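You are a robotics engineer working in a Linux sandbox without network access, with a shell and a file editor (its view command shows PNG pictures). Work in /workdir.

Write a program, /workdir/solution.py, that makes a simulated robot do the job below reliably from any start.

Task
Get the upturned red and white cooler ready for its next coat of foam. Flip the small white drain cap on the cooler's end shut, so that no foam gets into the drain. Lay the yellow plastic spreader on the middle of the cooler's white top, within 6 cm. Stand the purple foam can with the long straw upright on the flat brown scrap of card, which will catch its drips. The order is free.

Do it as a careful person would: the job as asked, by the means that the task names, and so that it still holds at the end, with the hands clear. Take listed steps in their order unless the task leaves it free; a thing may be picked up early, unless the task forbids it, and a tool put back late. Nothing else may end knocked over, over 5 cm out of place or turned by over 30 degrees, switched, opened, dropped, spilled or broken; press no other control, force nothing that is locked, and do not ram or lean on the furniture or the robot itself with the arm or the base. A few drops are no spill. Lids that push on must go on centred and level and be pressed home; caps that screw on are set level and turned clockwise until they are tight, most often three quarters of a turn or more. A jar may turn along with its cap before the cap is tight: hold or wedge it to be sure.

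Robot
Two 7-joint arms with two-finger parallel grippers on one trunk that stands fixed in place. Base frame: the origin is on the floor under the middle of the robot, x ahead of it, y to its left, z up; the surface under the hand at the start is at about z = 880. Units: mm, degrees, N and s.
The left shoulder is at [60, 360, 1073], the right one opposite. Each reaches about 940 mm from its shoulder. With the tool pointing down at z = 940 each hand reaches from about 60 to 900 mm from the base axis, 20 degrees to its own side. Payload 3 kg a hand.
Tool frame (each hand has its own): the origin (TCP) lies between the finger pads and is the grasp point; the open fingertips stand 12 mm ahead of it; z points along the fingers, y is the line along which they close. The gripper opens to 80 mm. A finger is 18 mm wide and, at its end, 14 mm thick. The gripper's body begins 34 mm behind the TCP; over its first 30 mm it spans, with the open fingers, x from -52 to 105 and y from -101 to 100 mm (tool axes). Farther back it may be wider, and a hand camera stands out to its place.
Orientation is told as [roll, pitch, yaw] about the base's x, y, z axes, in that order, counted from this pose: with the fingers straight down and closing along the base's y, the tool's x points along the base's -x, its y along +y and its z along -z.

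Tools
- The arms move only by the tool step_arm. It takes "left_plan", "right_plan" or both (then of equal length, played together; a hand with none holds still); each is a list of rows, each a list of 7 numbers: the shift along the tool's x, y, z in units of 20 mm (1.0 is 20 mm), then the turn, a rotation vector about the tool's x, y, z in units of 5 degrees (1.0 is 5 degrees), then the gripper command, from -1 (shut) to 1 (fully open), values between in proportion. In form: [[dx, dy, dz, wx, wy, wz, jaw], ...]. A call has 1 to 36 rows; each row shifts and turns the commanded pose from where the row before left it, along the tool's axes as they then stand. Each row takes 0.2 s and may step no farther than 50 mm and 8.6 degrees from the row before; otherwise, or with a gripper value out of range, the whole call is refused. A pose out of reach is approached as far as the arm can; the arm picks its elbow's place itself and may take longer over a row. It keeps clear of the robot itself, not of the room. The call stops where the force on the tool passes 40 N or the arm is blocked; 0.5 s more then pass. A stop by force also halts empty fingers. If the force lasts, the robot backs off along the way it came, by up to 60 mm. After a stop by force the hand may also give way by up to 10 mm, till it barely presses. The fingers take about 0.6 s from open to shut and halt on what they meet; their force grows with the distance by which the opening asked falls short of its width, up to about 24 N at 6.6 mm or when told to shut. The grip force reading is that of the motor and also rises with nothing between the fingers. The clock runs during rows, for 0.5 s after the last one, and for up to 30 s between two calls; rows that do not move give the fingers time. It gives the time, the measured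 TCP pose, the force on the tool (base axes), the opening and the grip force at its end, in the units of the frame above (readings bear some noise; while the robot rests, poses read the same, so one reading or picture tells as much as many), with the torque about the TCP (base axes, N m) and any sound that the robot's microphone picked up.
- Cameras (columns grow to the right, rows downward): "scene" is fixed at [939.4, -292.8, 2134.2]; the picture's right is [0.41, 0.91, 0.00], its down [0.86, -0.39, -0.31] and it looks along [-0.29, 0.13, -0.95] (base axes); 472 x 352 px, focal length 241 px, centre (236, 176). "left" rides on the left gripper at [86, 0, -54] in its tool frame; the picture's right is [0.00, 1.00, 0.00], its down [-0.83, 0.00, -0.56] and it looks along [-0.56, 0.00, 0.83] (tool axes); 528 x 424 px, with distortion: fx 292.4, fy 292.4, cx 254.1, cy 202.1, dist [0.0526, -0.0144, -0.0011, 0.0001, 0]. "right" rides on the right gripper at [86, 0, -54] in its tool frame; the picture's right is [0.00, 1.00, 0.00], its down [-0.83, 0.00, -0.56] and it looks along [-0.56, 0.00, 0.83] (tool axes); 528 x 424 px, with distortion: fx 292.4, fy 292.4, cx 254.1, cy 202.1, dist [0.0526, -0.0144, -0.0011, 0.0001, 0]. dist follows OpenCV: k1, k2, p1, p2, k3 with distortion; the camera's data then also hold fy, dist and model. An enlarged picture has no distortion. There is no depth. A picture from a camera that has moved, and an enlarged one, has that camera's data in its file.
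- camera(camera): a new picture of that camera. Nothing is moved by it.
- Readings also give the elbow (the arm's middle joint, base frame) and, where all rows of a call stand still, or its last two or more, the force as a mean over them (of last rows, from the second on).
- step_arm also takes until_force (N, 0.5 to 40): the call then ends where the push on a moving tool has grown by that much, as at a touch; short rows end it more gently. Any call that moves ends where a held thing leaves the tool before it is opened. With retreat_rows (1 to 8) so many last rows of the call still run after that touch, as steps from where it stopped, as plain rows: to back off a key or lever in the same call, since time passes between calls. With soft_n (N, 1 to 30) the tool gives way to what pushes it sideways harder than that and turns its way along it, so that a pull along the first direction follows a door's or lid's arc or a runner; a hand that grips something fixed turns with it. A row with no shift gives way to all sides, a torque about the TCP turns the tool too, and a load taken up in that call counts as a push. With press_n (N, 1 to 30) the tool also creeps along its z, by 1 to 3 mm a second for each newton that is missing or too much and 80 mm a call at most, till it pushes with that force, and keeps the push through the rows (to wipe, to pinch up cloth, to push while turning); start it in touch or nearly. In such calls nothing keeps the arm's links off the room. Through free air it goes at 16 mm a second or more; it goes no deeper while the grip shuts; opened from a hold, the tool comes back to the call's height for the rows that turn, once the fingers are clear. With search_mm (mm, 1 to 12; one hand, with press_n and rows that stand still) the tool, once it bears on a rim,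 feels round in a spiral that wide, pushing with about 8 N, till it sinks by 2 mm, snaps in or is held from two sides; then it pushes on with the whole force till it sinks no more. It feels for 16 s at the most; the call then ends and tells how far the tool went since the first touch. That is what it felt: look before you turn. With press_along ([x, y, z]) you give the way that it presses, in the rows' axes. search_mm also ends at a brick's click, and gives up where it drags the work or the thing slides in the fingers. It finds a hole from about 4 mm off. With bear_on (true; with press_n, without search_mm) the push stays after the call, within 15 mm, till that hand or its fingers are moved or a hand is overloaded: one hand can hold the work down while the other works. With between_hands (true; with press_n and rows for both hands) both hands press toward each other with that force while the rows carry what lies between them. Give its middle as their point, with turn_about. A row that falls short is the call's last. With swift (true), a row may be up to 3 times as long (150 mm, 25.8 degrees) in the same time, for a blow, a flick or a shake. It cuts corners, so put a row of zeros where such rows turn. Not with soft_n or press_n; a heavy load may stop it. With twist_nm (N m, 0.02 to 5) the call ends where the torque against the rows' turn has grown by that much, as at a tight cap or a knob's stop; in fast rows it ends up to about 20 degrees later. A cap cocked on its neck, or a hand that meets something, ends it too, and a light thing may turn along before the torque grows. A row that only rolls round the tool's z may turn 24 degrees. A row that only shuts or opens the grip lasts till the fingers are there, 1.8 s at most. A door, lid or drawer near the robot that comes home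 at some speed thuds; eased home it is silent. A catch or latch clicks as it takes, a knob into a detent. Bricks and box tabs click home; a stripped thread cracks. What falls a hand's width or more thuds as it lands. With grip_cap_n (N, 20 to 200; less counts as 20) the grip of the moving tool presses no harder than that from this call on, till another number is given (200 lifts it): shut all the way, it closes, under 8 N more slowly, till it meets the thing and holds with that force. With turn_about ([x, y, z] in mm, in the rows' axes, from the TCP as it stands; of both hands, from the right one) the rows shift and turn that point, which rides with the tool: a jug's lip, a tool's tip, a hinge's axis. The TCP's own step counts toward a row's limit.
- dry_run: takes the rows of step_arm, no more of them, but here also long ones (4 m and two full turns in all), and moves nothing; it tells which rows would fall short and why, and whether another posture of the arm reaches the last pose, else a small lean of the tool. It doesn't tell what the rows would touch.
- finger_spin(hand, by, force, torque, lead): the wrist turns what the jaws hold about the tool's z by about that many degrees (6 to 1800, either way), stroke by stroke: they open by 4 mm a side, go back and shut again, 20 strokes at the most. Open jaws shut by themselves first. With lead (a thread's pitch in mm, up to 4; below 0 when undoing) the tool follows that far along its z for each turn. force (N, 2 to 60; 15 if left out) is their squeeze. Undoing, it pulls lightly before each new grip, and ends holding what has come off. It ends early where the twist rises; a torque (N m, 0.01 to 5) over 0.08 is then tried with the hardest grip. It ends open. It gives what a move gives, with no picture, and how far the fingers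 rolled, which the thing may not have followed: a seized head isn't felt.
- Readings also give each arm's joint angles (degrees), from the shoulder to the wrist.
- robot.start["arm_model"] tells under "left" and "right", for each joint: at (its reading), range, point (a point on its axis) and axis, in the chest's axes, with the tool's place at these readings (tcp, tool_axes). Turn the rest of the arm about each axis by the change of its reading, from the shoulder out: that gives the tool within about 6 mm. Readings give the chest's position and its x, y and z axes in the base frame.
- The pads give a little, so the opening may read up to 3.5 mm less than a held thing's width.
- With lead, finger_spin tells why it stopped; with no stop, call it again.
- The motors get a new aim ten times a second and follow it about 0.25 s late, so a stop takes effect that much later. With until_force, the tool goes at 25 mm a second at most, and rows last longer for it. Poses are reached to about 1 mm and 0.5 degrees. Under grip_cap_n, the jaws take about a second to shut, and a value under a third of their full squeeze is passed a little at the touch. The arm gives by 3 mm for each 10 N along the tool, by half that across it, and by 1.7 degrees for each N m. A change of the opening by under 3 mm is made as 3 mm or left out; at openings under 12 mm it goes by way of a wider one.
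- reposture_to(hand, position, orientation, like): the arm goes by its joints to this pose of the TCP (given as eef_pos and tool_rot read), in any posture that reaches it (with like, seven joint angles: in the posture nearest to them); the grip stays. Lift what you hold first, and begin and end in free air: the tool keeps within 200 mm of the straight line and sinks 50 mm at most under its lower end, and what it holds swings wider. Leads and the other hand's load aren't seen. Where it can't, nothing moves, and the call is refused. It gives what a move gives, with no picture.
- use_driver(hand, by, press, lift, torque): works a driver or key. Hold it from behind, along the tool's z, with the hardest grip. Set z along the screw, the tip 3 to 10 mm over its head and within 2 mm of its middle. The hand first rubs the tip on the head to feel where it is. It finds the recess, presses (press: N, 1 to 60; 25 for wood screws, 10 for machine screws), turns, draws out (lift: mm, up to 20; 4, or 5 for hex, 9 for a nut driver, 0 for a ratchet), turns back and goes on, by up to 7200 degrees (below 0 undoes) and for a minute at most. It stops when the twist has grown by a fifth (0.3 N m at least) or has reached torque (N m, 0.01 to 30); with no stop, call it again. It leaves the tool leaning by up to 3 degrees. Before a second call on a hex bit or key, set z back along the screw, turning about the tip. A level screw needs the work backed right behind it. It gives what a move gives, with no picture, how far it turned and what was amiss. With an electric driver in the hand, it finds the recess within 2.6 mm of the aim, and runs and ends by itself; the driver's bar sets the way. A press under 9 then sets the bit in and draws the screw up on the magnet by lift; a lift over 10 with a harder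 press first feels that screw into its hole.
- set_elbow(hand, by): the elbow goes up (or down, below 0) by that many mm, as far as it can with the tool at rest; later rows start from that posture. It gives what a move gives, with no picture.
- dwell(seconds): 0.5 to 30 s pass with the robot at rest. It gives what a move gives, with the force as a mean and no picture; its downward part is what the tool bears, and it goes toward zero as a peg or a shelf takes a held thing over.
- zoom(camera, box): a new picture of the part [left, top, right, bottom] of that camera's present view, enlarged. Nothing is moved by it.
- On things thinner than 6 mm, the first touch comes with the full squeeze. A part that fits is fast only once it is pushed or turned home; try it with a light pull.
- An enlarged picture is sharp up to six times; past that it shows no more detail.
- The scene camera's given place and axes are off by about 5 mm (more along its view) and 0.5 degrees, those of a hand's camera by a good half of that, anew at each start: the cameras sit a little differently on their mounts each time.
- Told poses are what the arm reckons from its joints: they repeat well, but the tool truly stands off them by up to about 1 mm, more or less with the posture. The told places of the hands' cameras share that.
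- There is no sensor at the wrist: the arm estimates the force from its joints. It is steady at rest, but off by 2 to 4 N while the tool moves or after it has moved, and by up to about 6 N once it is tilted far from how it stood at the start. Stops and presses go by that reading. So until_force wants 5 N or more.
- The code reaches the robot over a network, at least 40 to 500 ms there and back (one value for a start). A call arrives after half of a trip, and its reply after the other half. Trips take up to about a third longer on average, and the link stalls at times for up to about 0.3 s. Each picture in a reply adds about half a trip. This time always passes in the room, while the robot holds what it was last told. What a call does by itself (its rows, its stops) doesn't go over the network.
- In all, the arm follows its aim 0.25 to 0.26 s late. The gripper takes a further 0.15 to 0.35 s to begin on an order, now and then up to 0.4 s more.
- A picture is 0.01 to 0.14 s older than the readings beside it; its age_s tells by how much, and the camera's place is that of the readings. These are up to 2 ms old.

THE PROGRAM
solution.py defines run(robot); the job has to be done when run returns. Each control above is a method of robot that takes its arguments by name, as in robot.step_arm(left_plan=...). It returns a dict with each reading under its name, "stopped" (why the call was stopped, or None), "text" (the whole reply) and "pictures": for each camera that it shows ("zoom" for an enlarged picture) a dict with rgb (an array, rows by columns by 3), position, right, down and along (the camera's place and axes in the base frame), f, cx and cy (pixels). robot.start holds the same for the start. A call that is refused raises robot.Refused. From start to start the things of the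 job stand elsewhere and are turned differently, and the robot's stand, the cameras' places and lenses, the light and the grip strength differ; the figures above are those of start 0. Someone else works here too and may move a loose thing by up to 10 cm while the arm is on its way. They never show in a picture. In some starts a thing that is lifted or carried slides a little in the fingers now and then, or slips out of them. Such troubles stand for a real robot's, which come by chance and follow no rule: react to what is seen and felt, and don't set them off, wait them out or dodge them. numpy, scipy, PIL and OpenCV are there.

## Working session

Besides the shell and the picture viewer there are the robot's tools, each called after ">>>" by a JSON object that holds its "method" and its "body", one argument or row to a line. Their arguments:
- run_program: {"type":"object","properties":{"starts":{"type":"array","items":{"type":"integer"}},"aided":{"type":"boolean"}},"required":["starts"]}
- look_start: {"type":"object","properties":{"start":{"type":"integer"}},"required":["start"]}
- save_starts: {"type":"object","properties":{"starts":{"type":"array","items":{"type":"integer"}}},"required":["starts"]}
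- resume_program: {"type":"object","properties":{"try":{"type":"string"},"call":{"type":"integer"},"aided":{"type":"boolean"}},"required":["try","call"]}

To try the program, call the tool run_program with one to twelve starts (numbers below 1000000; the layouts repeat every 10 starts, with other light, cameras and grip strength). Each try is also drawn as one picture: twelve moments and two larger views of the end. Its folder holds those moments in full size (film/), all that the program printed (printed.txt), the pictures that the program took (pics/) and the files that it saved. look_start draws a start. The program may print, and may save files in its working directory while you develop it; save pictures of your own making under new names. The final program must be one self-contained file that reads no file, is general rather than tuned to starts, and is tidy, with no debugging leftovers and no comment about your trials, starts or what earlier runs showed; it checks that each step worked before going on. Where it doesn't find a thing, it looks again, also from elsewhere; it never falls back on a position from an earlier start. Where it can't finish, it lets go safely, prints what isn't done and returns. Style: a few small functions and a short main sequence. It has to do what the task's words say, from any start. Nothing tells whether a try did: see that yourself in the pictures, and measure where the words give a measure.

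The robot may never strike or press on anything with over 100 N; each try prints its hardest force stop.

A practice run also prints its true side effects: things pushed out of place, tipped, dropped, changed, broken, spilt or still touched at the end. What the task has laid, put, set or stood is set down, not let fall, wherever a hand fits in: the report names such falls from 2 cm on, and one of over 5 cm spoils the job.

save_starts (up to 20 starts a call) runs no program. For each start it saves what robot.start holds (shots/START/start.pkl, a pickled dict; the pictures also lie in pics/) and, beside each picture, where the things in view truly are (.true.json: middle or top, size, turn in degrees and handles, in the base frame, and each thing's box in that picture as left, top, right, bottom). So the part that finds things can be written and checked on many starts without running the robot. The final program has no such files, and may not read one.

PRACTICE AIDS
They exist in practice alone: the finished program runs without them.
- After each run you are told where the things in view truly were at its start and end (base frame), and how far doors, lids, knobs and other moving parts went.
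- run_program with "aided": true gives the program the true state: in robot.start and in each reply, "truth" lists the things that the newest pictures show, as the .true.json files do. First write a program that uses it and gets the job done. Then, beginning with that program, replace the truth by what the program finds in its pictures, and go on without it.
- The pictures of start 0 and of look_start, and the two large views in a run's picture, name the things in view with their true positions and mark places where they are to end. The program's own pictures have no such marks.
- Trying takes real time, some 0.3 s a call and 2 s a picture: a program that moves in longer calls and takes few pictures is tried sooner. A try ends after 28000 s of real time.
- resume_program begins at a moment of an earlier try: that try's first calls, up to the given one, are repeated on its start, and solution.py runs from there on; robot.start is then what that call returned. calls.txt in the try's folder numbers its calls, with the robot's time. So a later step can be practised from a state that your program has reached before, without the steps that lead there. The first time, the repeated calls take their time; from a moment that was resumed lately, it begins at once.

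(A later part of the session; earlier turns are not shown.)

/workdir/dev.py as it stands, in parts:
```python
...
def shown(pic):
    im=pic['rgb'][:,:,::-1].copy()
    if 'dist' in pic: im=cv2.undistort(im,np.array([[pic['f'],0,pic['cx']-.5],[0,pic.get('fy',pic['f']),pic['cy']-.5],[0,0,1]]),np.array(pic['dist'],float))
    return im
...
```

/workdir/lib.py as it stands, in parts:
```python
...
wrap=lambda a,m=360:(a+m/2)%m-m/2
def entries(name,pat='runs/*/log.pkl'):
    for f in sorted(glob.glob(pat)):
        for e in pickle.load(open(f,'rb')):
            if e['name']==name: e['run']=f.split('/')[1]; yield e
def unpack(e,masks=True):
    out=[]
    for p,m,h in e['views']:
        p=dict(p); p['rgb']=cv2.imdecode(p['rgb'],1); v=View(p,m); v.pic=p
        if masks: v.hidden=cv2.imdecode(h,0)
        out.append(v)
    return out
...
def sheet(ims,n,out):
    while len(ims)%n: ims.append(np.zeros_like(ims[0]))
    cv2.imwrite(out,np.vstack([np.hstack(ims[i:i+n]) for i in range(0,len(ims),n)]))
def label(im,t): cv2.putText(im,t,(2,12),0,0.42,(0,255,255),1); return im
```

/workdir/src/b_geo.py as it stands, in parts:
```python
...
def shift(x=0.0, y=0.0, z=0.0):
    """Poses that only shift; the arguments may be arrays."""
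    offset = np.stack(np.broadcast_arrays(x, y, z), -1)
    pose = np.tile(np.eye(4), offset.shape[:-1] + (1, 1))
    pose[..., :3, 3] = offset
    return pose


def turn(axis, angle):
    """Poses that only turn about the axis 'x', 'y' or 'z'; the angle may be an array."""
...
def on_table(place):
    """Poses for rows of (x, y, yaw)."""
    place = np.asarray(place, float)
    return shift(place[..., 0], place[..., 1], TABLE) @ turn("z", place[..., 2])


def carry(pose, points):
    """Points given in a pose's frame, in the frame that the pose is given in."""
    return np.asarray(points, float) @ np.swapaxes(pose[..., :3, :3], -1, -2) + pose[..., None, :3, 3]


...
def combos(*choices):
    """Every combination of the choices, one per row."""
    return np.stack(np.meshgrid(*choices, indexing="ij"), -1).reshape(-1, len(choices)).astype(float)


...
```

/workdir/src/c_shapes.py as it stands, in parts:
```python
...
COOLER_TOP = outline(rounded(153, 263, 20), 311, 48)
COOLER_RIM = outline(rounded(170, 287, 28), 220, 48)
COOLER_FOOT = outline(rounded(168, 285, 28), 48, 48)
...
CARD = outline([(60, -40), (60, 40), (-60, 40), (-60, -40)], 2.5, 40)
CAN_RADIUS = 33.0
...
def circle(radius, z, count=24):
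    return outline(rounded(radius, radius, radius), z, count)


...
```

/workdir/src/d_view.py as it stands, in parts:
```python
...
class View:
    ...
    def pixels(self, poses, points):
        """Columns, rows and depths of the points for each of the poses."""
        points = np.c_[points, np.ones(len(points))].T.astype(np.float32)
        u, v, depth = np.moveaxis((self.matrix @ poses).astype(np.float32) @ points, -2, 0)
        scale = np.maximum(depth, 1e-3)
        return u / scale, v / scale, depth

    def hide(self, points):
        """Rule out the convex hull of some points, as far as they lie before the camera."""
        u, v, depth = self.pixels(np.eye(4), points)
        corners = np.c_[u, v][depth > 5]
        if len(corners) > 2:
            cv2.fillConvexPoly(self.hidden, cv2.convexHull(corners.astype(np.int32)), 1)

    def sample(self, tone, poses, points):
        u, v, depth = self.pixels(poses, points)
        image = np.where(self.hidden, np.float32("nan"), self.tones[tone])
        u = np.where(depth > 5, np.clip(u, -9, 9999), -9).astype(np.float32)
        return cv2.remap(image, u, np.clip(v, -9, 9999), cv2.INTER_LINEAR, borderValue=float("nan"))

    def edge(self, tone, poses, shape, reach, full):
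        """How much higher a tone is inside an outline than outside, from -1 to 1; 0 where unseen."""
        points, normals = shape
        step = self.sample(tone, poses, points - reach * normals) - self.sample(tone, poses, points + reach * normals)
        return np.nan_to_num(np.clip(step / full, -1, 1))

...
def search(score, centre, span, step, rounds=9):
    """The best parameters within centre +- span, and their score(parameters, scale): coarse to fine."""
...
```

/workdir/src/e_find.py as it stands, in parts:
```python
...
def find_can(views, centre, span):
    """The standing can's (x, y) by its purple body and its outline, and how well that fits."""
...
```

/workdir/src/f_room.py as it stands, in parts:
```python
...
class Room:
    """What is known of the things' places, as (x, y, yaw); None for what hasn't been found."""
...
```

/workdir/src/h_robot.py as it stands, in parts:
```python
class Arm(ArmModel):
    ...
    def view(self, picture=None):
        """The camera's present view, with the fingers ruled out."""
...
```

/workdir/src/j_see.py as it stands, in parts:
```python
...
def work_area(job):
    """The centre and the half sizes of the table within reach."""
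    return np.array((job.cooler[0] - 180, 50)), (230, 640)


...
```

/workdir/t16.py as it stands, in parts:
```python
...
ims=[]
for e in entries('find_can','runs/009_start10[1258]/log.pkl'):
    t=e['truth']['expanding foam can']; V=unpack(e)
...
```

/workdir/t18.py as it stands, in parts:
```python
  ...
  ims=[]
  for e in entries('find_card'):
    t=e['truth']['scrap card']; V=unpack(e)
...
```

View /workdir/view/g.png

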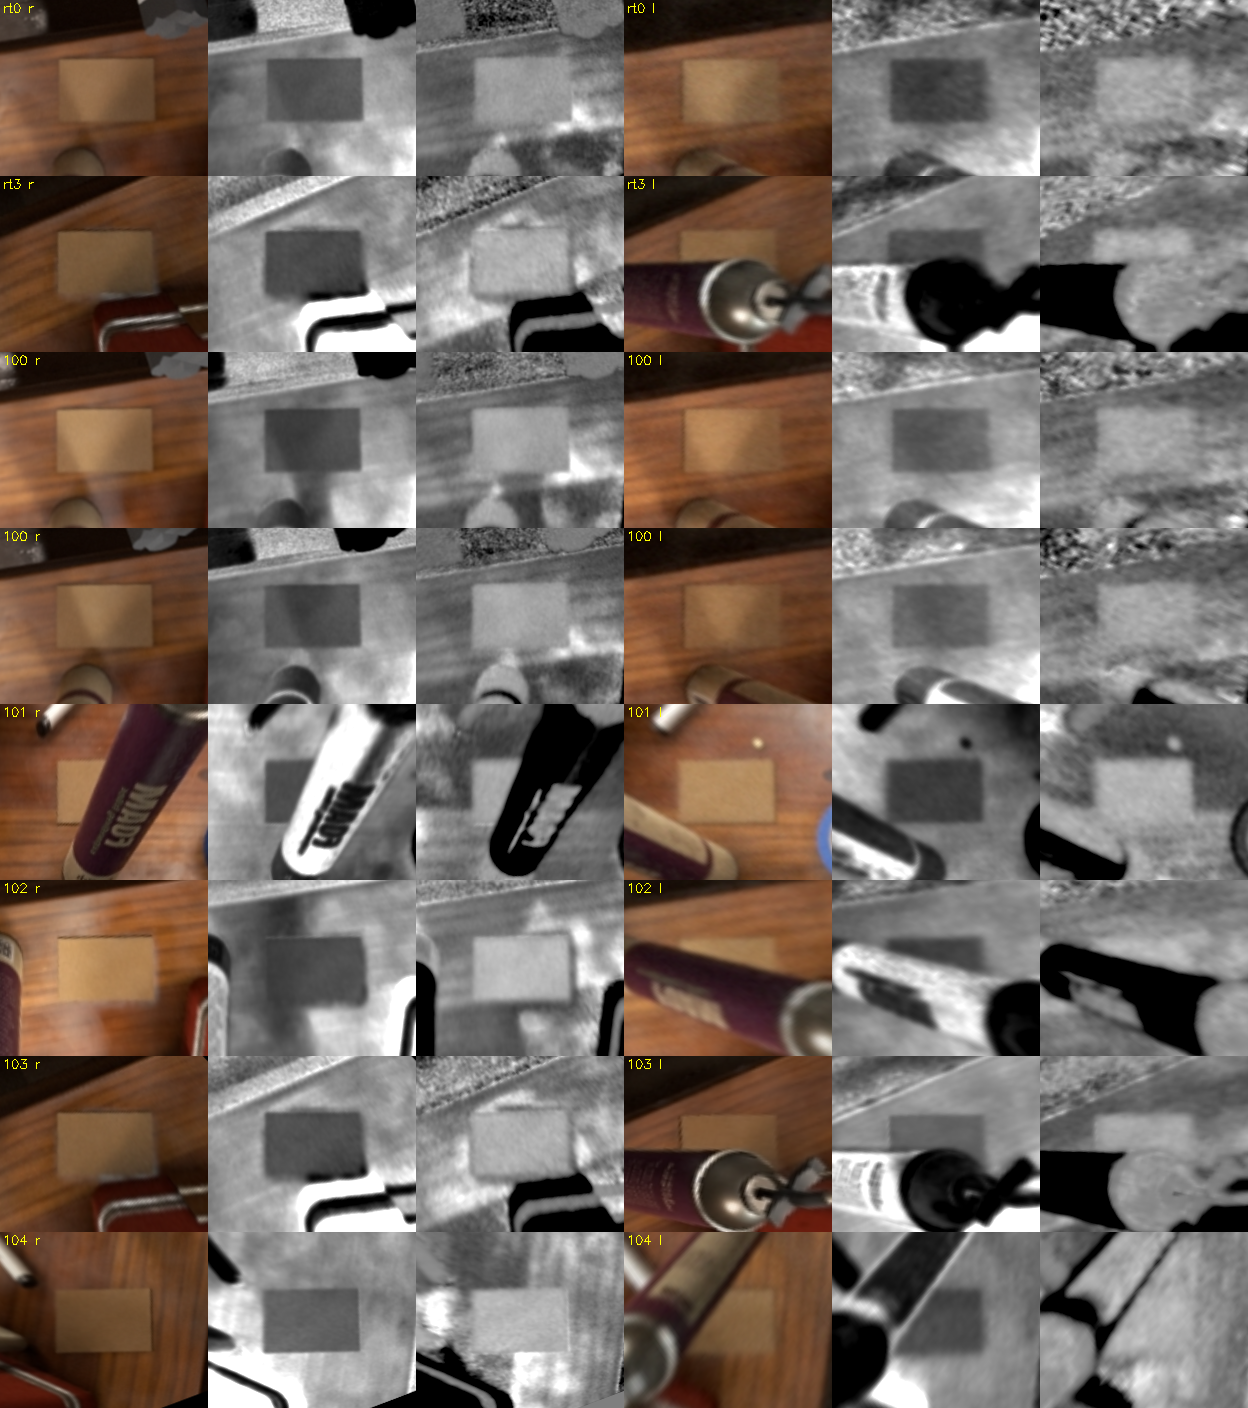

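```bash
cd /workdir && cat >> lib.py <<'E'
def room_of(e):
    tr=e['truth']; r=Room()
    t=tr['steel-belted cooler']; r.cooler=np.r_[np.add(t['centre'][:2],(1,-4)),t['yaw']-90]
    g=lambda k,o=0: np.r_[tr[k]['centre'][:2],tr[k]['yaw']+o].astype(float) if k in tr else None
    r.can=g('expanding foam can',180); r.card=g('scrap card'); r.spreader=g('plastic spreader')
    return r
def masked(e,can=True):
    V=unpack(e); r=room_of(e)
    for v in V:
        v.hide(carry(on_table(r.cooler), np.r_[COOLER_TOP[0], COOLER_RIM[0], COOLER_FOOT[0]]))
        if can: v.hide(carry(on_table(r.can), np.r_[circle(CAN_RADIUS + 2, 0)[0], circle(CAN_RADIUS + 2, 205)[0]]))
    return V,r
E
cat > t19.py <<'E'
from lib import *
def find_card2(views, centre, span, away=None):
    body = np.c_[combos((-48, -24, 0, 24, 48), (-28, 0, 28)), np.full(15, 2.5)]
    def fit(view, poses, reach):
        edges = np.minimum(view.edge("light", poses, CARD, reach, 0.12), -view.edge("red", poses, CARD, reach, 0.06))
        red = np.ma.masked_invalid(view.sample("red", poses, body))
        plain = np.clip(1.5 - red.std(1).filled(1) / 0.04, 0, 1) * (np.abs(red.mean(1).filled(0) - 0.29) < 0.15)
        return np.maximum(edges, 0).mean(1) * plain
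    def score(place, scale):
        fits = np.array([fit(view, on_table(place), max(3, 8 * scale)) for view in views])
        s=(fits.max(0) + fits.mean(0)) / 2
        if away is not None: s=s*(np.linalg.norm(place[:,:2]-away[:2],axis=1)>50)
        return s
    return search(score, (*centre[:2], 0), (*span, 90), (10, 10, 12), rounds=10)
for name in ('find_card','find_can'):
  for e in entries(name):
    if name=='find_can' and e['n']>12: continue
    V,r=masked(e); t0=time.time()
    p,f=find_card2(V,*work_area(r)); t1=time.time(); p2,f2=find_card2(V,*work_area(r),r.card)
    d=p-r.card; d[2]=wrap(d[2],180)
    print(e['run'],e['n'],'on' if np.linalg.norm((r.can-r.card)[:2])<20 else '  ',d,f'{f:.2f} false {f2:.2f}',p2,f'{t1-t0:.1f}s',flush=True)
E
OMP_NUM_THREADS=1 python t19.py
```

```text
008_start0 74    [ 2.9 -2.7  0.2] 0.96 false 0.30 [510.  366.2 -90.6] 1.5s
008_start0 96 on [ 2.1 -3.5 -0.8] 0.58 false 0.27 [698.4 469.6 -85. ] 1.3s
008_start3 58    [ 1.3 -2.7  0.2] 0.80 false 0.27 [824.4 407.6 -66.1] 1.1s
008_start3 81 on [-131.    78.2  -24.4] 0.43 false 0.43 [360.  299.2  88.6] 1.1s
009_start100 57    [ 0.6 -2.6 -0.9] 0.89 false 0.35 [525.  391.8  -5.7] 1.1s
009_start100 79    [-0.5 -2.  -0.5] 0.91 false 0.31 [527.8 386.4  -6.8] 1.1s
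009_start100 103 on [ 1.  -6.2  0.1] 0.40 false 0.27 [878.7 228.9 -16.7] 1.1s
009_start101 55    [ 2.8 -1.9  0.2] 0.83 false 0.30 [405.7 372.5 -86.7] 0.9s
009_start101 79 on [ 0.5 -2.1 -1.6] 0.59 false 0.37 [405.  272.4 -88.5] 0.9s
009_start102 70    [ 4.1 -3.7 -0.5] 0.63 false 0.30 [905.4 584.7   6.5] 1.2s
009_start102 92 on [ 1.   2.9 -1.2] 0.54 false 0.25 [576.  311.4   3.3] 1.1s
009_start103 59    [ 3.6 -1.8 -0.5] 0.84 false 0.30 [667.5 518.5 -53.4] 1.2s
009_start103 81 on [-132.7   81.7  -21. ] 0.49 false 0.49 [358.3 302.7  92. ] 0.9s
009_start104 53    [ 1.6 -2.4 -1.2] 0.88 false 0.42 [829.9 588.8  10.2] 1.2s
009_start104 77 on [ 3.1 -3.8 -2. ] 0.49 false 0.43 [829.9 588.9   9.8] 1.2s
009_start105 54    [ 0.3  0.2 -0.6] 0.76 false 0.34 [325.  396.2   0.4] 1.2s
009_start105 76 on [ 5.4 -4.8 -0.5] 0.50 false 0.28 [304.3 263.6 -87.3] 1.1s
009_start106 52    [-1.7  0.2 -1.6] 0.91 false 0.35 [260.5 373.1  83.8] 1.2s
009_start106 76 on [-128.3   44.3  -21.3] 0.46 false 0.46 [255.7 261.3 -91.3] 1.2s
009_start107 53    [ 1.6 -2.2 -0.9] 0.88 false 0.28 [409.7 175.3 -91.1] 1.2s
009_start107 75 on [ 1.2 -2.3 -1.8] 0.62 false 0.29 [408.1 446.  -91.2] 1.2s
009_start108 67    [-1.6  1.9 -0. ] 0.76 false 0.29 [797.5 590.8   8.8] 1.4s
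009_start108 91 on [0.1 2.7 1. ] 0.55 false 0.39 [825.7 594.5   9.1] 1.0s
009_start109 56    [ 0.4 -0.1 -1.7] 0.97 false 0.29 [424.4 192.3  -1.3] 1.4s
009_start109 77 on [ 0.3 -0.5 -1.6] 0.60 false 0.28 [424.5 488.2  -2.9] 1.2s
008_start0 5    [ 4.1 -0.8 -0.2] 0.93 false 0.29 [526.5 394.7  -3.5] 1.3s
008_start3 5    [1.6 1.3 1.5] 0.81 false 0.25 [807.  471.3 -81.5] 1.3s
009_start100 5    [ 0.7 -1.1 -1.2] 0.86 false 0.37 [ 499.2 -318.3  -78.7] 1.3s
009_start101 5    [ 2.9 -2.1  0.1] 0.81 false 0.33 [408.2 372.9 -89.3] 1.2s
009_start102 5    [ 4.5  0.3 -0.1] 0.83 false 0.34 [459.1 343.5 -87.9] 1.4s
009_start103 5    [5.9 0.9 0.7] 0.84 false 0.30 [668.2 518.5 -50.4] 1.0s
009_start104 5    [ 3.2 -0.4 -0.9] 0.82 false 0.46 [829.6 589.4   9.6] 1.1s
009_start105 5    [-1.   0.3 -1.3] 0.71 false 0.28 [321.2 394.3  -5. ] 0.9s
009_start106 5    [-0.4  0.3 -0.7] 0.91 false 0.39 [353.8 105.3  88.6] 1.1s
009_start107 5    [ 0.9 -1.5 -0.5] 0.95 false 0.27 [409.1 135.7 -92.1] 1.0s
009_start108 5    [1.7 0.8 0.1] 0.95 false 0.28 [ 413.5 -295.7   -6. ] 1.2s
009_start109 5    [-0.2  0.1 -0.7] 0.99 false 0.29 [425.3 493.7   2.7] 0.9s
```

```bash
cd /workdir && cat >> lib.py <<'E'
_search=search
AWAY=[None,50]
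def search(score,*a,**k):
    if AWAY[0] is None: return _search(score,*a,**k)
    return _search(lambda p,s: np.where(np.linalg.norm(p[:,:2]-AWAY[0][:2],axis=1)>AWAY[1],score(p,s),-9),*a,**k)
def false_best(f,true,*a,r=50):
    AWAY[:]=true,r
    try: return f(*a)
    finally: AWAY[0]=None
E
cat > t20.py <<'E'
from lib import *
for e in entries('find_can','runs/009*[0-4]/log.pkl'):
    V=unpack(e); r=room_of(e); t0=time.time()
    p,f=find_can(V,*e['args']); t1=time.time(); p2,f2=false_best(find_can,r.can,V,*e['args'])
    each=[find_can([v],r.can,(10,10)) for v in V]
    print(e['run'],e['n'],'eye',[(round(np.linalg.norm(v.eye[:2]-r.can[:2])),round(v.eye[2]-880)) for v in V],p-r.can[:2],f'{f:.2f} false {f2:.2f}',p2-r.can[:2],[f'{q-r.can[:2]} {g:.2f}' for q,g in each],f'{t1-t0:.1f}s',flush=True)
E
OMP_NUM_THREADS=1 python t20.py
```

```text
009_start100 5 eye [(393, 405), (523, 521)] [ 3.1 -2.5] 0.25 false 0.16 [49.4 10. ] ['[1.4 2.4] 0.31', '[ 1.1 -8.1] 0.24'] 0.3s
009_start100 55 eye [(350, 402), (523, 521)] [ 2.2 -8.4] 0.26 false 0.18 [79.8 18.7] ['[0.5 0.7] 0.30', '[ 2.2 -8.5] 0.26'] 0.3s
009_start100 61 eye [(139, 508), (523, 521)] [ 2.6 -8.5] 0.20 false 0.15 [114.7 -92. ] ['[ 0.9 -1.3] 0.11', '[ 2.5 -8.3] 0.25'] 0.2s
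009_start100 64 eye [(187, 233), (523, 521)] [-0.6 -0.5] 0.38 false 0.26 [121.6  52.8] ['[-0.1 -0.2] 0.45', '[ 2.2 -7.9] 0.26'] 0.2s
009_start100 67 eye [(108, 232), (523, 521)] [1.1 1.1] 0.35 false 0.27 [68.5 20.8] ['[1.1 1.1] 0.42', '[ 1.7 -7.6] 0.26'] 0.2s
009_start100 77 eye [(318, 403), (528, 521)] [ 2.5 -0.6] 0.30 false 0.16 [70.3 19.8] ['[ 2.2 -0.5] 0.34', '[ 2.2 -8.1] 0.26'] 0.3s
009_start100 83 eye [(131, 508), (528, 521)] [ 3.  -7.9] 0.22 false 0.14 [123.9 -76.3] ['[ 9.9 -1.7] 0.10', '[ 3.1 -7.8] 0.28'] 0.2s
009_start100 86 eye [(178, 232), (528, 521)] [-2.2 -3.3] 0.37 false 0.16 [  56.3 -105.9] ['[-2.4 -3.1] 0.41', '[ 0.6 -7.7] 0.26'] 0.2s
009_start100 89 eye [(107, 233), (528, 521)] [ 3.9 -0.6] 0.28 false 0.17 [122.5 -76.2] ['[ 4.  -0.6] 0.33', '[-1.8 -6.5] 0.23'] 0.2s
009_start100 101 eye [(326, 403), (521, 521)] [3.3 5.5] 0.28 false 0.25 [ 24.3 -47.4] ['[0.7 5. ] 0.32', '[ 2.2 -8.3] 0.31'] 0.2s
009_start101 5 eye [(300, 407), (448, 529)] [2.4 1.8] 0.41 false 0.19 [55.6 20. ] ['[2.3 1.8] 0.45', '[ 2.8 -2. ] 0.31'] 0.3s
009_start101 53 eye [(322, 401), (448, 529)] [2.7 2.1] 0.41 false 0.16 [-40.   37.4] ['[2.8 2.2] 0.46', '[ 2.8 -1.9] 0.30'] 0.2s
009_start101 60 eye [(104, 505), (448, 529)] [ 2.1 -0.8] 0.25 false 0.16 [-44.6  27.9] ['[8.6 5.1] 0.13', '[ 2.1 -1.1] 0.31'] 0.2s
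009_start101 63 eye [(152, 234), (448, 529)] [0.9 0.5] 0.47 false 0.26 [112.1  25. ] ['[0.9 0.5] 0.53', '[ 2.1 -1.5] 0.31'] 0.2s
009_start101 66 eye [(100, 234), (448, 529)] [1.8 0.8] 0.41 false 0.30 [69.8 10. ] ['[1.8 0.8] 0.45', '[ 1.8 -0.6] 0.31'] 0.2s
009_start101 77 eye [(323, 397), (481, 529)] [1.2 0.8] 0.36 false 0.22 [71.1 17.7] ['[1.3 0.9] 0.42', '[ 2.9 -5.7] 0.23'] 0.2s
009_start102 5 eye [(311, 410), (457, 505)] [4.4 1.1] 0.41 false 0.19 [44.4 23.2] ['[4.6 1.3] 0.43', '[ 2.2 -0.1] 0.35'] 0.2s
009_start102 68 eye [(343, 403), (457, 505)] [ 2.6 -0.3] 0.38 false 0.18 [ 27.2 -42.5] ['[ 2.5 -0.8] 0.39', '[1.3 0.1] 0.34'] 0.2s
009_start102 73 eye [(118, 514), (457, 505)] [ 1.9 -0.2] 0.28 false 0.17 [ 26.5 -45.8] ['[ 1.1 -0.4] 0.12', '[2.8 0.5] 0.34'] 0.1s
009_start102 76 eye [(170, 238), (457, 505)] [0.7 0.4] 0.50 false 0.28 [52.5 34.1] ['[0.6 0.5] 0.55', '[ 1.8 -0.2] 0.35'] 0.1s
009_start102 79 eye [(110, 237), (457, 505)] [0.9 0.5] 0.41 false 0.31 [58.1 28.2] ['[0.9 0.6] 0.44', '[2.7 0.3] 0.33'] 0.1s
009_start102 90 eye [(336, 406), (593, 505)] [4.8 4.7] 0.39 false 0.18 [ 26.1 -51.3] ['[5.  4.7] 0.42', '[ 5.4 -2.8] 0.36'] 0.3s
009_start103 5 eye [(330, 404), (344, 525)] [3.5 0.1] 0.38 false 0.21 [ 28.2 -43.6] ['[3.1 0.9] 0.34', '[3.7 0. ] 0.39'] 0.3s
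009_start103 57 eye [(371, 427), (344, 525)] [3.4 0.2] 0.35 false 0.22 [-38.5  34. ] ['[-0.8 -0.1] 0.31', '[3.5 0.3] 0.39'] 0.3s
009_start103 62 eye [(112, 509), (344, 525)] [3.6 0.3] 0.30 false 0.20 [ 27.9 -43.7] ['[ 0.6 -0.9] 0.12', '[3.8 0.5] 0.37'] 0.2s
009_start103 65 eye [(161, 235), (344, 525)] [3.5 0.6] 0.35 false 0.24 [-41.4  38.4] ['[-0.7  0.2] 0.45', '[3.5 0.3] 0.39'] 0.2s
009_start103 68 eye [(107, 233), (344, 525)] [3.4 1.4] 0.37 false 0.20 [ 27.6 -43.5] ['[-0.3  0.3] 0.41', '[3.7 0.3] 0.39'] 0.2s
009_start103 79 eye [(345, 403), (525, 525)] [ 3.3 -1.9] 0.32 false 0.20 [ 32.  -38.6] ['[3.7 4. ] 0.37', '[ 5.1 -3.9] 0.36'] 0.3s
009_start104 5 eye [(347, 400), (461, 526)] [2.4 1.1] 0.27 false 0.14 [-47.  112.8] ['[2.5 1. ] 0.31', '[ 3.3 -3.9] 0.17'] 0.2s
009_start104 51 eye [(343, 376), (461, 526)] [ 1.7 -0.1] 0.29 false 0.18 [67.3 38.2] ['[2. 0.] 0.34', '[ 4.  -3.8] 0.17'] 0.3s
009_start104 58 eye [(112, 512), (461, 526)] [ 2.4 -1. ] 0.14 false 0.15 [-28.5 118. ] ['[6.7 3.4] 0.10', '[ 1.8 -2.6] 0.17'] 0.1s
009_start104 61 eye [(163, 237), (461, 526)] [1.6 0.5] 0.40 false 0.27 [142.2  68.3] ['[1.5 0.4] 0.48', '[ 0.8 -1.2] 0.18'] 0.1s
009_start104 64 eye [(107, 236), (461, 526)] [2.8 0.7] 0.32 false 0.26 [42.9 42.2] ['[3.  1.1] 0.37', '[ 4.  -3.8] 0.18'] 0.1s
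009_start104 75 eye [(349, 392), (613, 526)] [3.5 1.6] 0.37 false 0.20 [106.6  75.3] ['[3.2 1.7] 0.43', '[ 7.7 -5.9] 0.22'] 0.2s
```

```bash
cd /workdir && cat > t21.py <<'E'
from lib import *
ims=[]
g=lambda a,lo,hi: cv2.cvtColor(np.clip((a-lo)/(hi-lo)*255,0,255).astype(np.uint8),cv2.COLOR_GRAY2BGR)
for e in entries('find_can','runs/009*[0146]/log.pkl'):
    V=unpack(e); r=room_of(e)
    if e['n']>70: continue
    for i,v in enumerate(V):
        if (i==1 and e['n']>10) or (i==0 and 10<e['n']<57): continue
        to=v.eye-(*r.can[:2],1000); az=np.degrees(np.arctan2(to[1],to[0])); el=np.degrees(np.arctan2(to[2],np.hypot(*to[:2])))
        T=shift(*r.can[:2],1000)@turn('z',az)@turn('y',-el)
        ys=np.arange(-55,55,1.); zs=np.arange(130,-150,-1.)
        P=np.c_[np.zeros(len(ys)*len(zs)),combos(zs,ys)[:,::-1]]
        u,w,d=v.pixels(T,P); R=lambda im: cv2.remap(im,u.reshape(len(zs),-1),w.reshape(len(zs),-1),cv2.INTER_LINEAR)
        ims+= [label(R((255*(shown(v.pic)/255)**0.6).astype(np.uint8)),f"{e['run'][-3:]} {e['n']} {'rl'[i]}"),g(R(v.tones['red']),-0.1,0.9),g(-R(v.tones['yellow']),-0.6,0.4)]
print(len(ims)); sheet(ims[:60],15,'view/g.png')
E
OMP_NUM_THREADS=1 python t21.py
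```

```text
60
```

View /workdir/view/g.png

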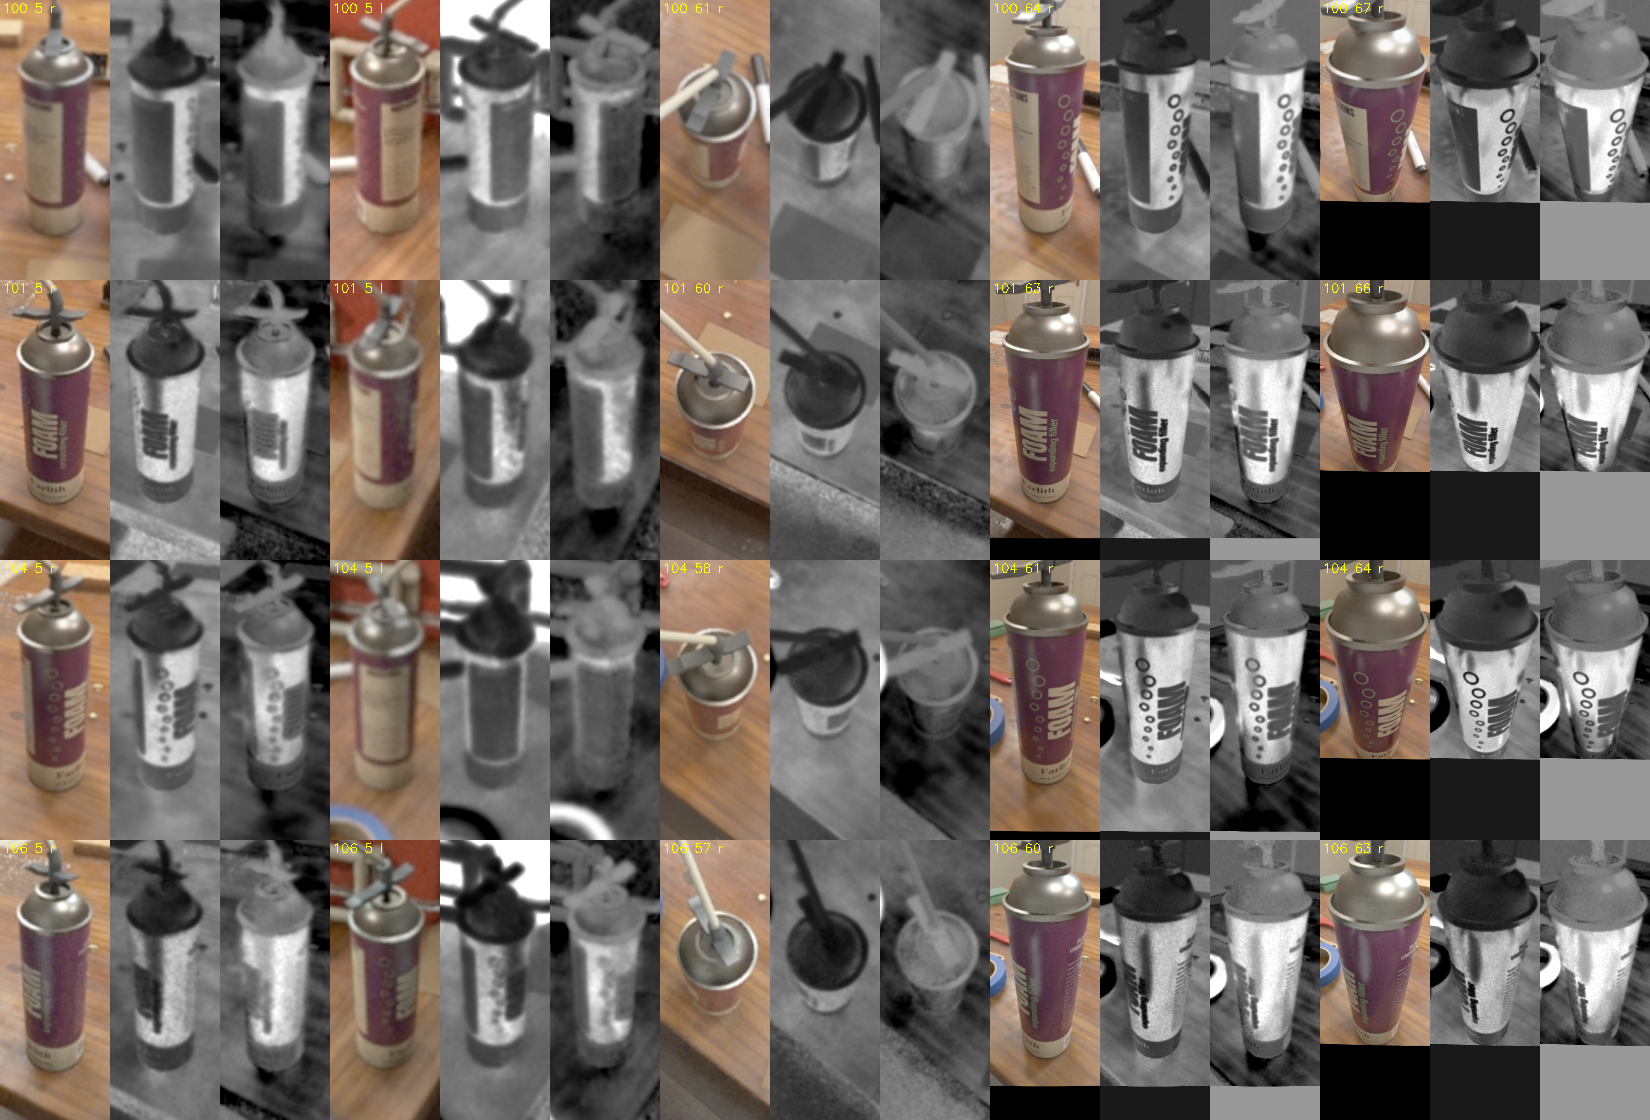

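```bash
cd /workdir && cat > t22.py <<'E'
from lib import *
import collections
prof=collections.defaultdict(list)
zs=np.arange(-6,200,2.)
for e in entries('find_can'):
    V=unpack(e); r=room_of(e)
    if np.linalg.norm((r.can-r.card)[:2])<20: continue
    for i,v in enumerate(V):
        to=v.eye[:2]-r.can[:2]; d=np.linalg.norm(to); T=on_table([[*r.can[:2],np.degrees(np.arctan2(to[1],to[0]))]])
        kind='left' if i else 'steep' if v.eye[2]>1360 else 'survey' if d>250 else 'near' if d>130 else 'close'
        a=np.radians(np.linspace(-40,40,9))
        prof[kind].append([[np.nanmean(v.sample(t,T,np.c_[33*np.cos(a),33*np.sin(a),z+0*a])) for z in zs] for t in('red','yellow','light')])
import warnings; warnings.simplefilter('ignore')
np.set_printoptions(precision=2)
M={k:np.nanmedian(v,0) for k,v in prof.items()}; L={k:np.nanpercentile(v,10,0) for k,v in prof.items()}
print(list(M))
for j,z in enumerate(zs):
    if z<50 or z>156: print(z,' | '.join(f'{M[k][0,j]:5.2f}({L[k][0,j]:5.2f}) {M[k][1,j]:5.2f} {M[k][2,j]:4.1f}' for k in M))
E
OMP_NUM_THREADS=1 python t22.py 2>/dev/null
```

```text
['survey', 'left', 'steep', 'near', 'close']
-6.0  0.42( 0.36)  0.45  4.0 |  0.43( 0.38)  0.49  4.1 |  0.33( 0.25)  0.33  4.1 |  0.45( 0.40)  0.52  3.9 |  0.18( 0.00)  0.19  2.8
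-4.0  0.41( 0.34)  0.45  4.0 |  0.41( 0.37)  0.48  4.0 |  0.32( 0.24)  0.33  4.1 |  0.44( 0.41)  0.52  3.9 |  0.22( 0.01)  0.22  3.0
-2.0  0.41( 0.33)  0.45  3.9 |  0.40( 0.35)  0.47  4.0 |  0.31( 0.23)  0.33  4.1 |  0.44( 0.39)  0.51  3.7 |  0.16( 0.00)  0.19  2.9
0.0  0.40( 0.28)  0.42  3.9 |  0.38( 0.30)  0.44  4.0 |  0.30( 0.22)  0.32  4.1 |  0.44( 0.34)  0.52  3.7 |  0.16( 0.12)  0.19  2.8
2.0  0.37( 0.22)  0.40  3.9 |  0.36( 0.26)  0.43  4.0 |  0.29( 0.22)  0.31  4.1 |  0.36( 0.24)  0.42  3.7 |  0.17( 0.12)  0.20  3.1
4.0  0.33( 0.17)  0.36  4.0 |  0.34( 0.23)  0.40  4.0 |  0.29( 0.21)  0.31  4.2 |  0.27( 0.17)  0.33  4.0 |  0.20( 0.10)  0.22  3.1
6.0  0.27( 0.14)  0.33  4.1 |  0.30( 0.21)  0.36  4.0 |  0.28( 0.20)  0.31  4.2 |  0.24( 0.15)  0.29  4.2 |  0.17( 0.10)  0.19  3.1
8.0  0.24( 0.13)  0.30  4.1 |  0.26( 0.20)  0.35  4.1 |  0.28( 0.20)  0.30  4.2 |  0.21( 0.15)  0.29  4.3 |  0.17( 0.11)  0.20  3.4
10.0  0.22( 0.13)  0.28  4.2 |  0.24( 0.19)  0.34  4.2 |  0.27( 0.19)  0.30  4.2 |  0.22( 0.14)  0.28  4.3 |  0.16( 0.12)  0.21  3.6
12.0  0.20( 0.12)  0.27  4.2 |  0.23( 0.19)  0.33  4.2 |  0.27( 0.19)  0.30  4.3 |  0.22( 0.14)  0.27  4.4 |  0.19( 0.16)  0.23  4.0
14.0  0.20( 0.12)  0.26  4.3 |  0.22( 0.19)  0.32  4.3 |  0.26( 0.19)  0.30  4.3 |  0.21( 0.13)  0.27  4.3 |  0.19( 0.10)  0.23  3.5
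16.0  0.21( 0.12)  0.26  4.3 |  0.21( 0.18)  0.31  4.3 |  0.26( 0.19)  0.30  4.3 |  0.21( 0.13)  0.27  4.3 |  0.18( 0.10)  0.23  4.0
18.0  0.21( 0.12)  0.27  4.3 |  0.21( 0.18)  0.31  4.3 |  0.25( 0.19)  0.30  4.3 |  0.21( 0.13)  0.27  4.4 |  0.20( 0.12)  0.23  4.2
20.0  0.21( 0.12)  0.27  4.3 |  0.21( 0.17)  0.32  4.3 |  0.25( 0.19)  0.29  4.3 |  0.21( 0.13)  0.27  4.4 |  0.20( 0.14)  0.27  4.2
22.0  0.20( 0.12)  0.27  4.3 |  0.21( 0.17)  0.32  4.3 |  0.25( 0.19)  0.29  4.3 |  0.21( 0.13)  0.27  4.4 |  0.22( 0.15)  0.28  4.2
24.0  0.20( 0.12)  0.27  4.3 |  0.21( 0.16)  0.32  4.3 |  0.26( 0.19)  0.29  4.3 |  0.22( 0.13)  0.27  4.4 |  0.21( 0.15)  0.27  4.3
26.0  0.20( 0.12)  0.27  4.3 |  0.21( 0.16)  0.31  4.3 |  0.26( 0.19)  0.29  4.3 |  0.22( 0.12)  0.27  4.4 |  0.22( 0.15)  0.27  4.3
28.0  0.21( 0.12)  0.27  4.3 |  0.20( 0.16)  0.31  4.4 |  0.27( 0.20)  0.28  4.3 |  0.21( 0.13)  0.27  4.4 |  0.22( 0.14)  0.28  4.3
30.0  0.21( 0.12)  0.26  4.4 |  0.20( 0.16)  0.31  4.4 |  0.27( 0.20)  0.28  4.3 |  0.21( 0.13)  0.27  4.4 |  0.22( 0.15)  0.27  4.3
32.0  0.20( 0.12)  0.26  4.4 |  0.20( 0.16)  0.30  4.4 |  0.28( 0.21)  0.28  4.3 |  0.21( 0.13)  0.27  4.4 |  0.22( 0.15)  0.27  4.4
34.0  0.20( 0.13)  0.25  4.4 |  0.20( 0.17)  0.28  4.4 |  0.30( 0.22)  0.28  4.3 |  0.19( 0.13)  0.27  4.5 |  0.21( 0.15)  0.27  4.4
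36.0  0.19( 0.14)  0.25  4.4 |  0.21( 0.18)  0.27  4.4 |  0.31( 0.22)  0.28  4.3 |  0.19( 0.13)  0.27  4.5 |  0.21( 0.16)  0.28  4.4
38.0  0.22( 0.15)  0.25  4.4 |  0.23( 0.20)  0.26  4.4 |  0.32( 0.23)  0.29  4.2 |  0.21( 0.14)  0.27  4.5 |  0.23( 0.17)  0.27  4.4
40.0  0.25( 0.17)  0.23  4.2 |  0.25( 0.23)  0.25  4.3 |  0.34( 0.23)  0.29  4.2 |  0.24( 0.20)  0.25  4.4 |  0.26( 0.19)  0.26  4.3
42.0  0.34( 0.20)  0.21  4.0 |  0.31( 0.24)  0.23  4.2 |  0.34( 0.23)  0.29  4.2 |  0.37( 0.26)  0.17  4.0 |  0.34( 0.25)  0.24  4.0
44.0  0.44( 0.25)  0.18  3.7 |  0.36( 0.25)  0.21  4.0 |  0.35( 0.23)  0.29  4.2 |  0.59( 0.39)  0.03  3.6 |  0.51( 0.35)  0.20  3.6
46.0  0.53( 0.33)  0.11  3.5 |  0.43( 0.27)  0.19  3.9 |  0.36( 0.23)  0.29  4.1 |  0.65( 0.55) -0.05  3.3 |  0.58( 0.43)  0.12  3.5
48.0  0.61( 0.42)  0.05  3.4 |  0.51( 0.31)  0.16  3.7 |  0.37( 0.23)  0.29  4.1 |  0.65( 0.57) -0.04  3.4 |  0.62( 0.49)  0.16  3.4
158.0  0.43( 0.21) -0.10  3.6 |  0.50( 0.30) -0.07  3.6 |  0.46( 0.23)  0.22  4.0 |  0.51( 0.16) -0.20  3.7 |  0.55( 0.16) -0.22  3.6
160.0  0.39( 0.21) -0.02  3.8 |  0.47( 0.30) -0.03  3.6 |  0.45( 0.24)  0.21  4.0 |  0.40( 0.15) -0.03  3.9 |  0.43( 0.16) -0.04  3.9
162.0  0.36( 0.22) -0.02  3.9 |  0.45( 0.30) -0.01  3.7 |  0.45( 0.25)  0.20  4.0 |  0.34( 0.17) -0.01  4.1 |  0.36( 0.19) -0.03  4.0
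164.0  0.37( 0.24) -0.01  3.8 |  0.45( 0.29) -0.01  3.7 |  0.44( 0.27)  0.20  3.9 |  0.45( 0.19) -0.06  3.8 |  0.41( 0.21) -0.07  3.8
166.0  0.39( 0.26) -0.04  3.7 |  0.47( 0.30) -0.02  3.7 |  0.45( 0.29)  0.20  3.9 |  0.40( 0.19) -0.05  3.9 |  0.42( 0.20) -0.07  3.9
168.0  0.43( 0.25) -0.08  3.7 |  0.49( 0.31) -0.04  3.6 |  0.45( 0.32)  0.19  3.9 |  0.41( 0.18) -0.05  3.8 |  0.42( 0.19) -0.06  3.8
170.0  0.46( 0.26) -0.10  3.6 |  0.50( 0.32) -0.08  3.6 |  0.45( 0.35)  0.19  3.8 |  0.50( 0.21) -0.15  3.7 |  0.54( 0.25) -0.19  3.7
172.0  0.50( 0.33) -0.13  3.5 |  0.50( 0.34) -0.13  3.6 |  0.45( 0.36)  0.19  3.8 |  0.53( 0.36) -0.22  3.6 |  0.57( 0.33) -0.27  3.6
174.0  0.52( 0.43) -0.21  3.5 |  0.50( 0.37) -0.16  3.5 |  0.45( 0.34)  0.19  3.8 |  0.57( 0.51) -0.25  3.4 |  0.60( 0.55) -0.29  3.4
176.0  0.54( 0.46) -0.21  3.4 |  0.52( 0.40) -0.16  3.5 |  0.41( 0.31)  0.19  3.9 |  0.56( 0.52) -0.25  3.4 |  0.59( 0.54) -0.29  3.5
178.0  0.55( 0.49) -0.23  3.4 |  0.57( 0.43) -0.15  3.5 |  0.39( 0.25)  0.19  4.0 |  0.55( 0.52) -0.25  3.4 |  0.58( 0.53) -0.27  3.5
180.0  0.55( 0.49) -0.22  3.3 |  0.56( 0.43) -0.14  3.4 |  0.36( 0.20)  0.17  4.1 |  0.54( 0.53) -0.25  3.4 |  0.53( 0.51) -0.26  3.5
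182.0  0.53( 0.44) -0.20  3.3 |  0.52( 0.40) -0.12  3.5 |  0.30( 0.15)  0.16  4.3 |  0.53( 0.52) -0.24  3.4 |  0.52( 0.50) -0.24  3.5
184.0  0.49( 0.35) -0.13  3.4 |  0.43( 0.29) -0.07  3.5 |  0.23( 0.12)  0.14  4.4 |  0.53( 0.46) -0.23  3.4 |  0.51( 0.47) -0.21  3.5
186.0  0.39( 0.23) -0.02  3.6 |  0.32( 0.18) -0.01  3.8 |  0.19( 0.09)  0.13  4.4 |  0.37( 0.27) -0.05  3.5 |  0.39( 0.23) -0.10  3.6
188.0  0.25( 0.11)  0.08  3.8 |  0.21( 0.11)  0.04  4.1 |  0.16( 0.07)  0.11  4.5 |  0.15( 0.10)  0.14  4.2 |  0.11( 0.08)  0.11  4.3
190.0  0.14( 0.06)  0.10  4.2 |  0.12( 0.08)  0.07  4.4 |  0.13( 0.06)  0.10  4.6 |  0.13( 0.08)  0.14  4.3 |  0.11( 0.08)  0.15  4.3
192.0  0.08( 0.05)  0.11  4.5 |  0.08( 0.06)  0.08  4.7 |  0.11( 0.06)  0.10  4.7 |  0.09( 0.06)  0.13  4.5 |  0.09( 0.04)  0.15  4.4
194.0  0.08( 0.05)  0.11  4.5 |  0.08( 0.05)  0.09  4.6 |  0.10( 0.05)  0.09  4.7 |  0.11( 0.09)  0.17  4.2 |  0.11( 0.07)  0.16  4.3
196.0  0.10( 0.06)  0.15  4.2 |  0.08( 0.04)  0.12  4.6 |  0.09( 0.05)  0.10  4.7 |  0.12( 0.10)  0.17  4.1 |  0.13( 0.08)  0.17  4.1
198.0  0.11( 0.09)  0.18  4.0 |  0.09( 0.06)  0.15  4.3 |  0.09( 0.05)  0.10  4.5 |  0.12( 0.10)  0.18  4.2 |  0.13( 0.10)  0.17  4.1
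```

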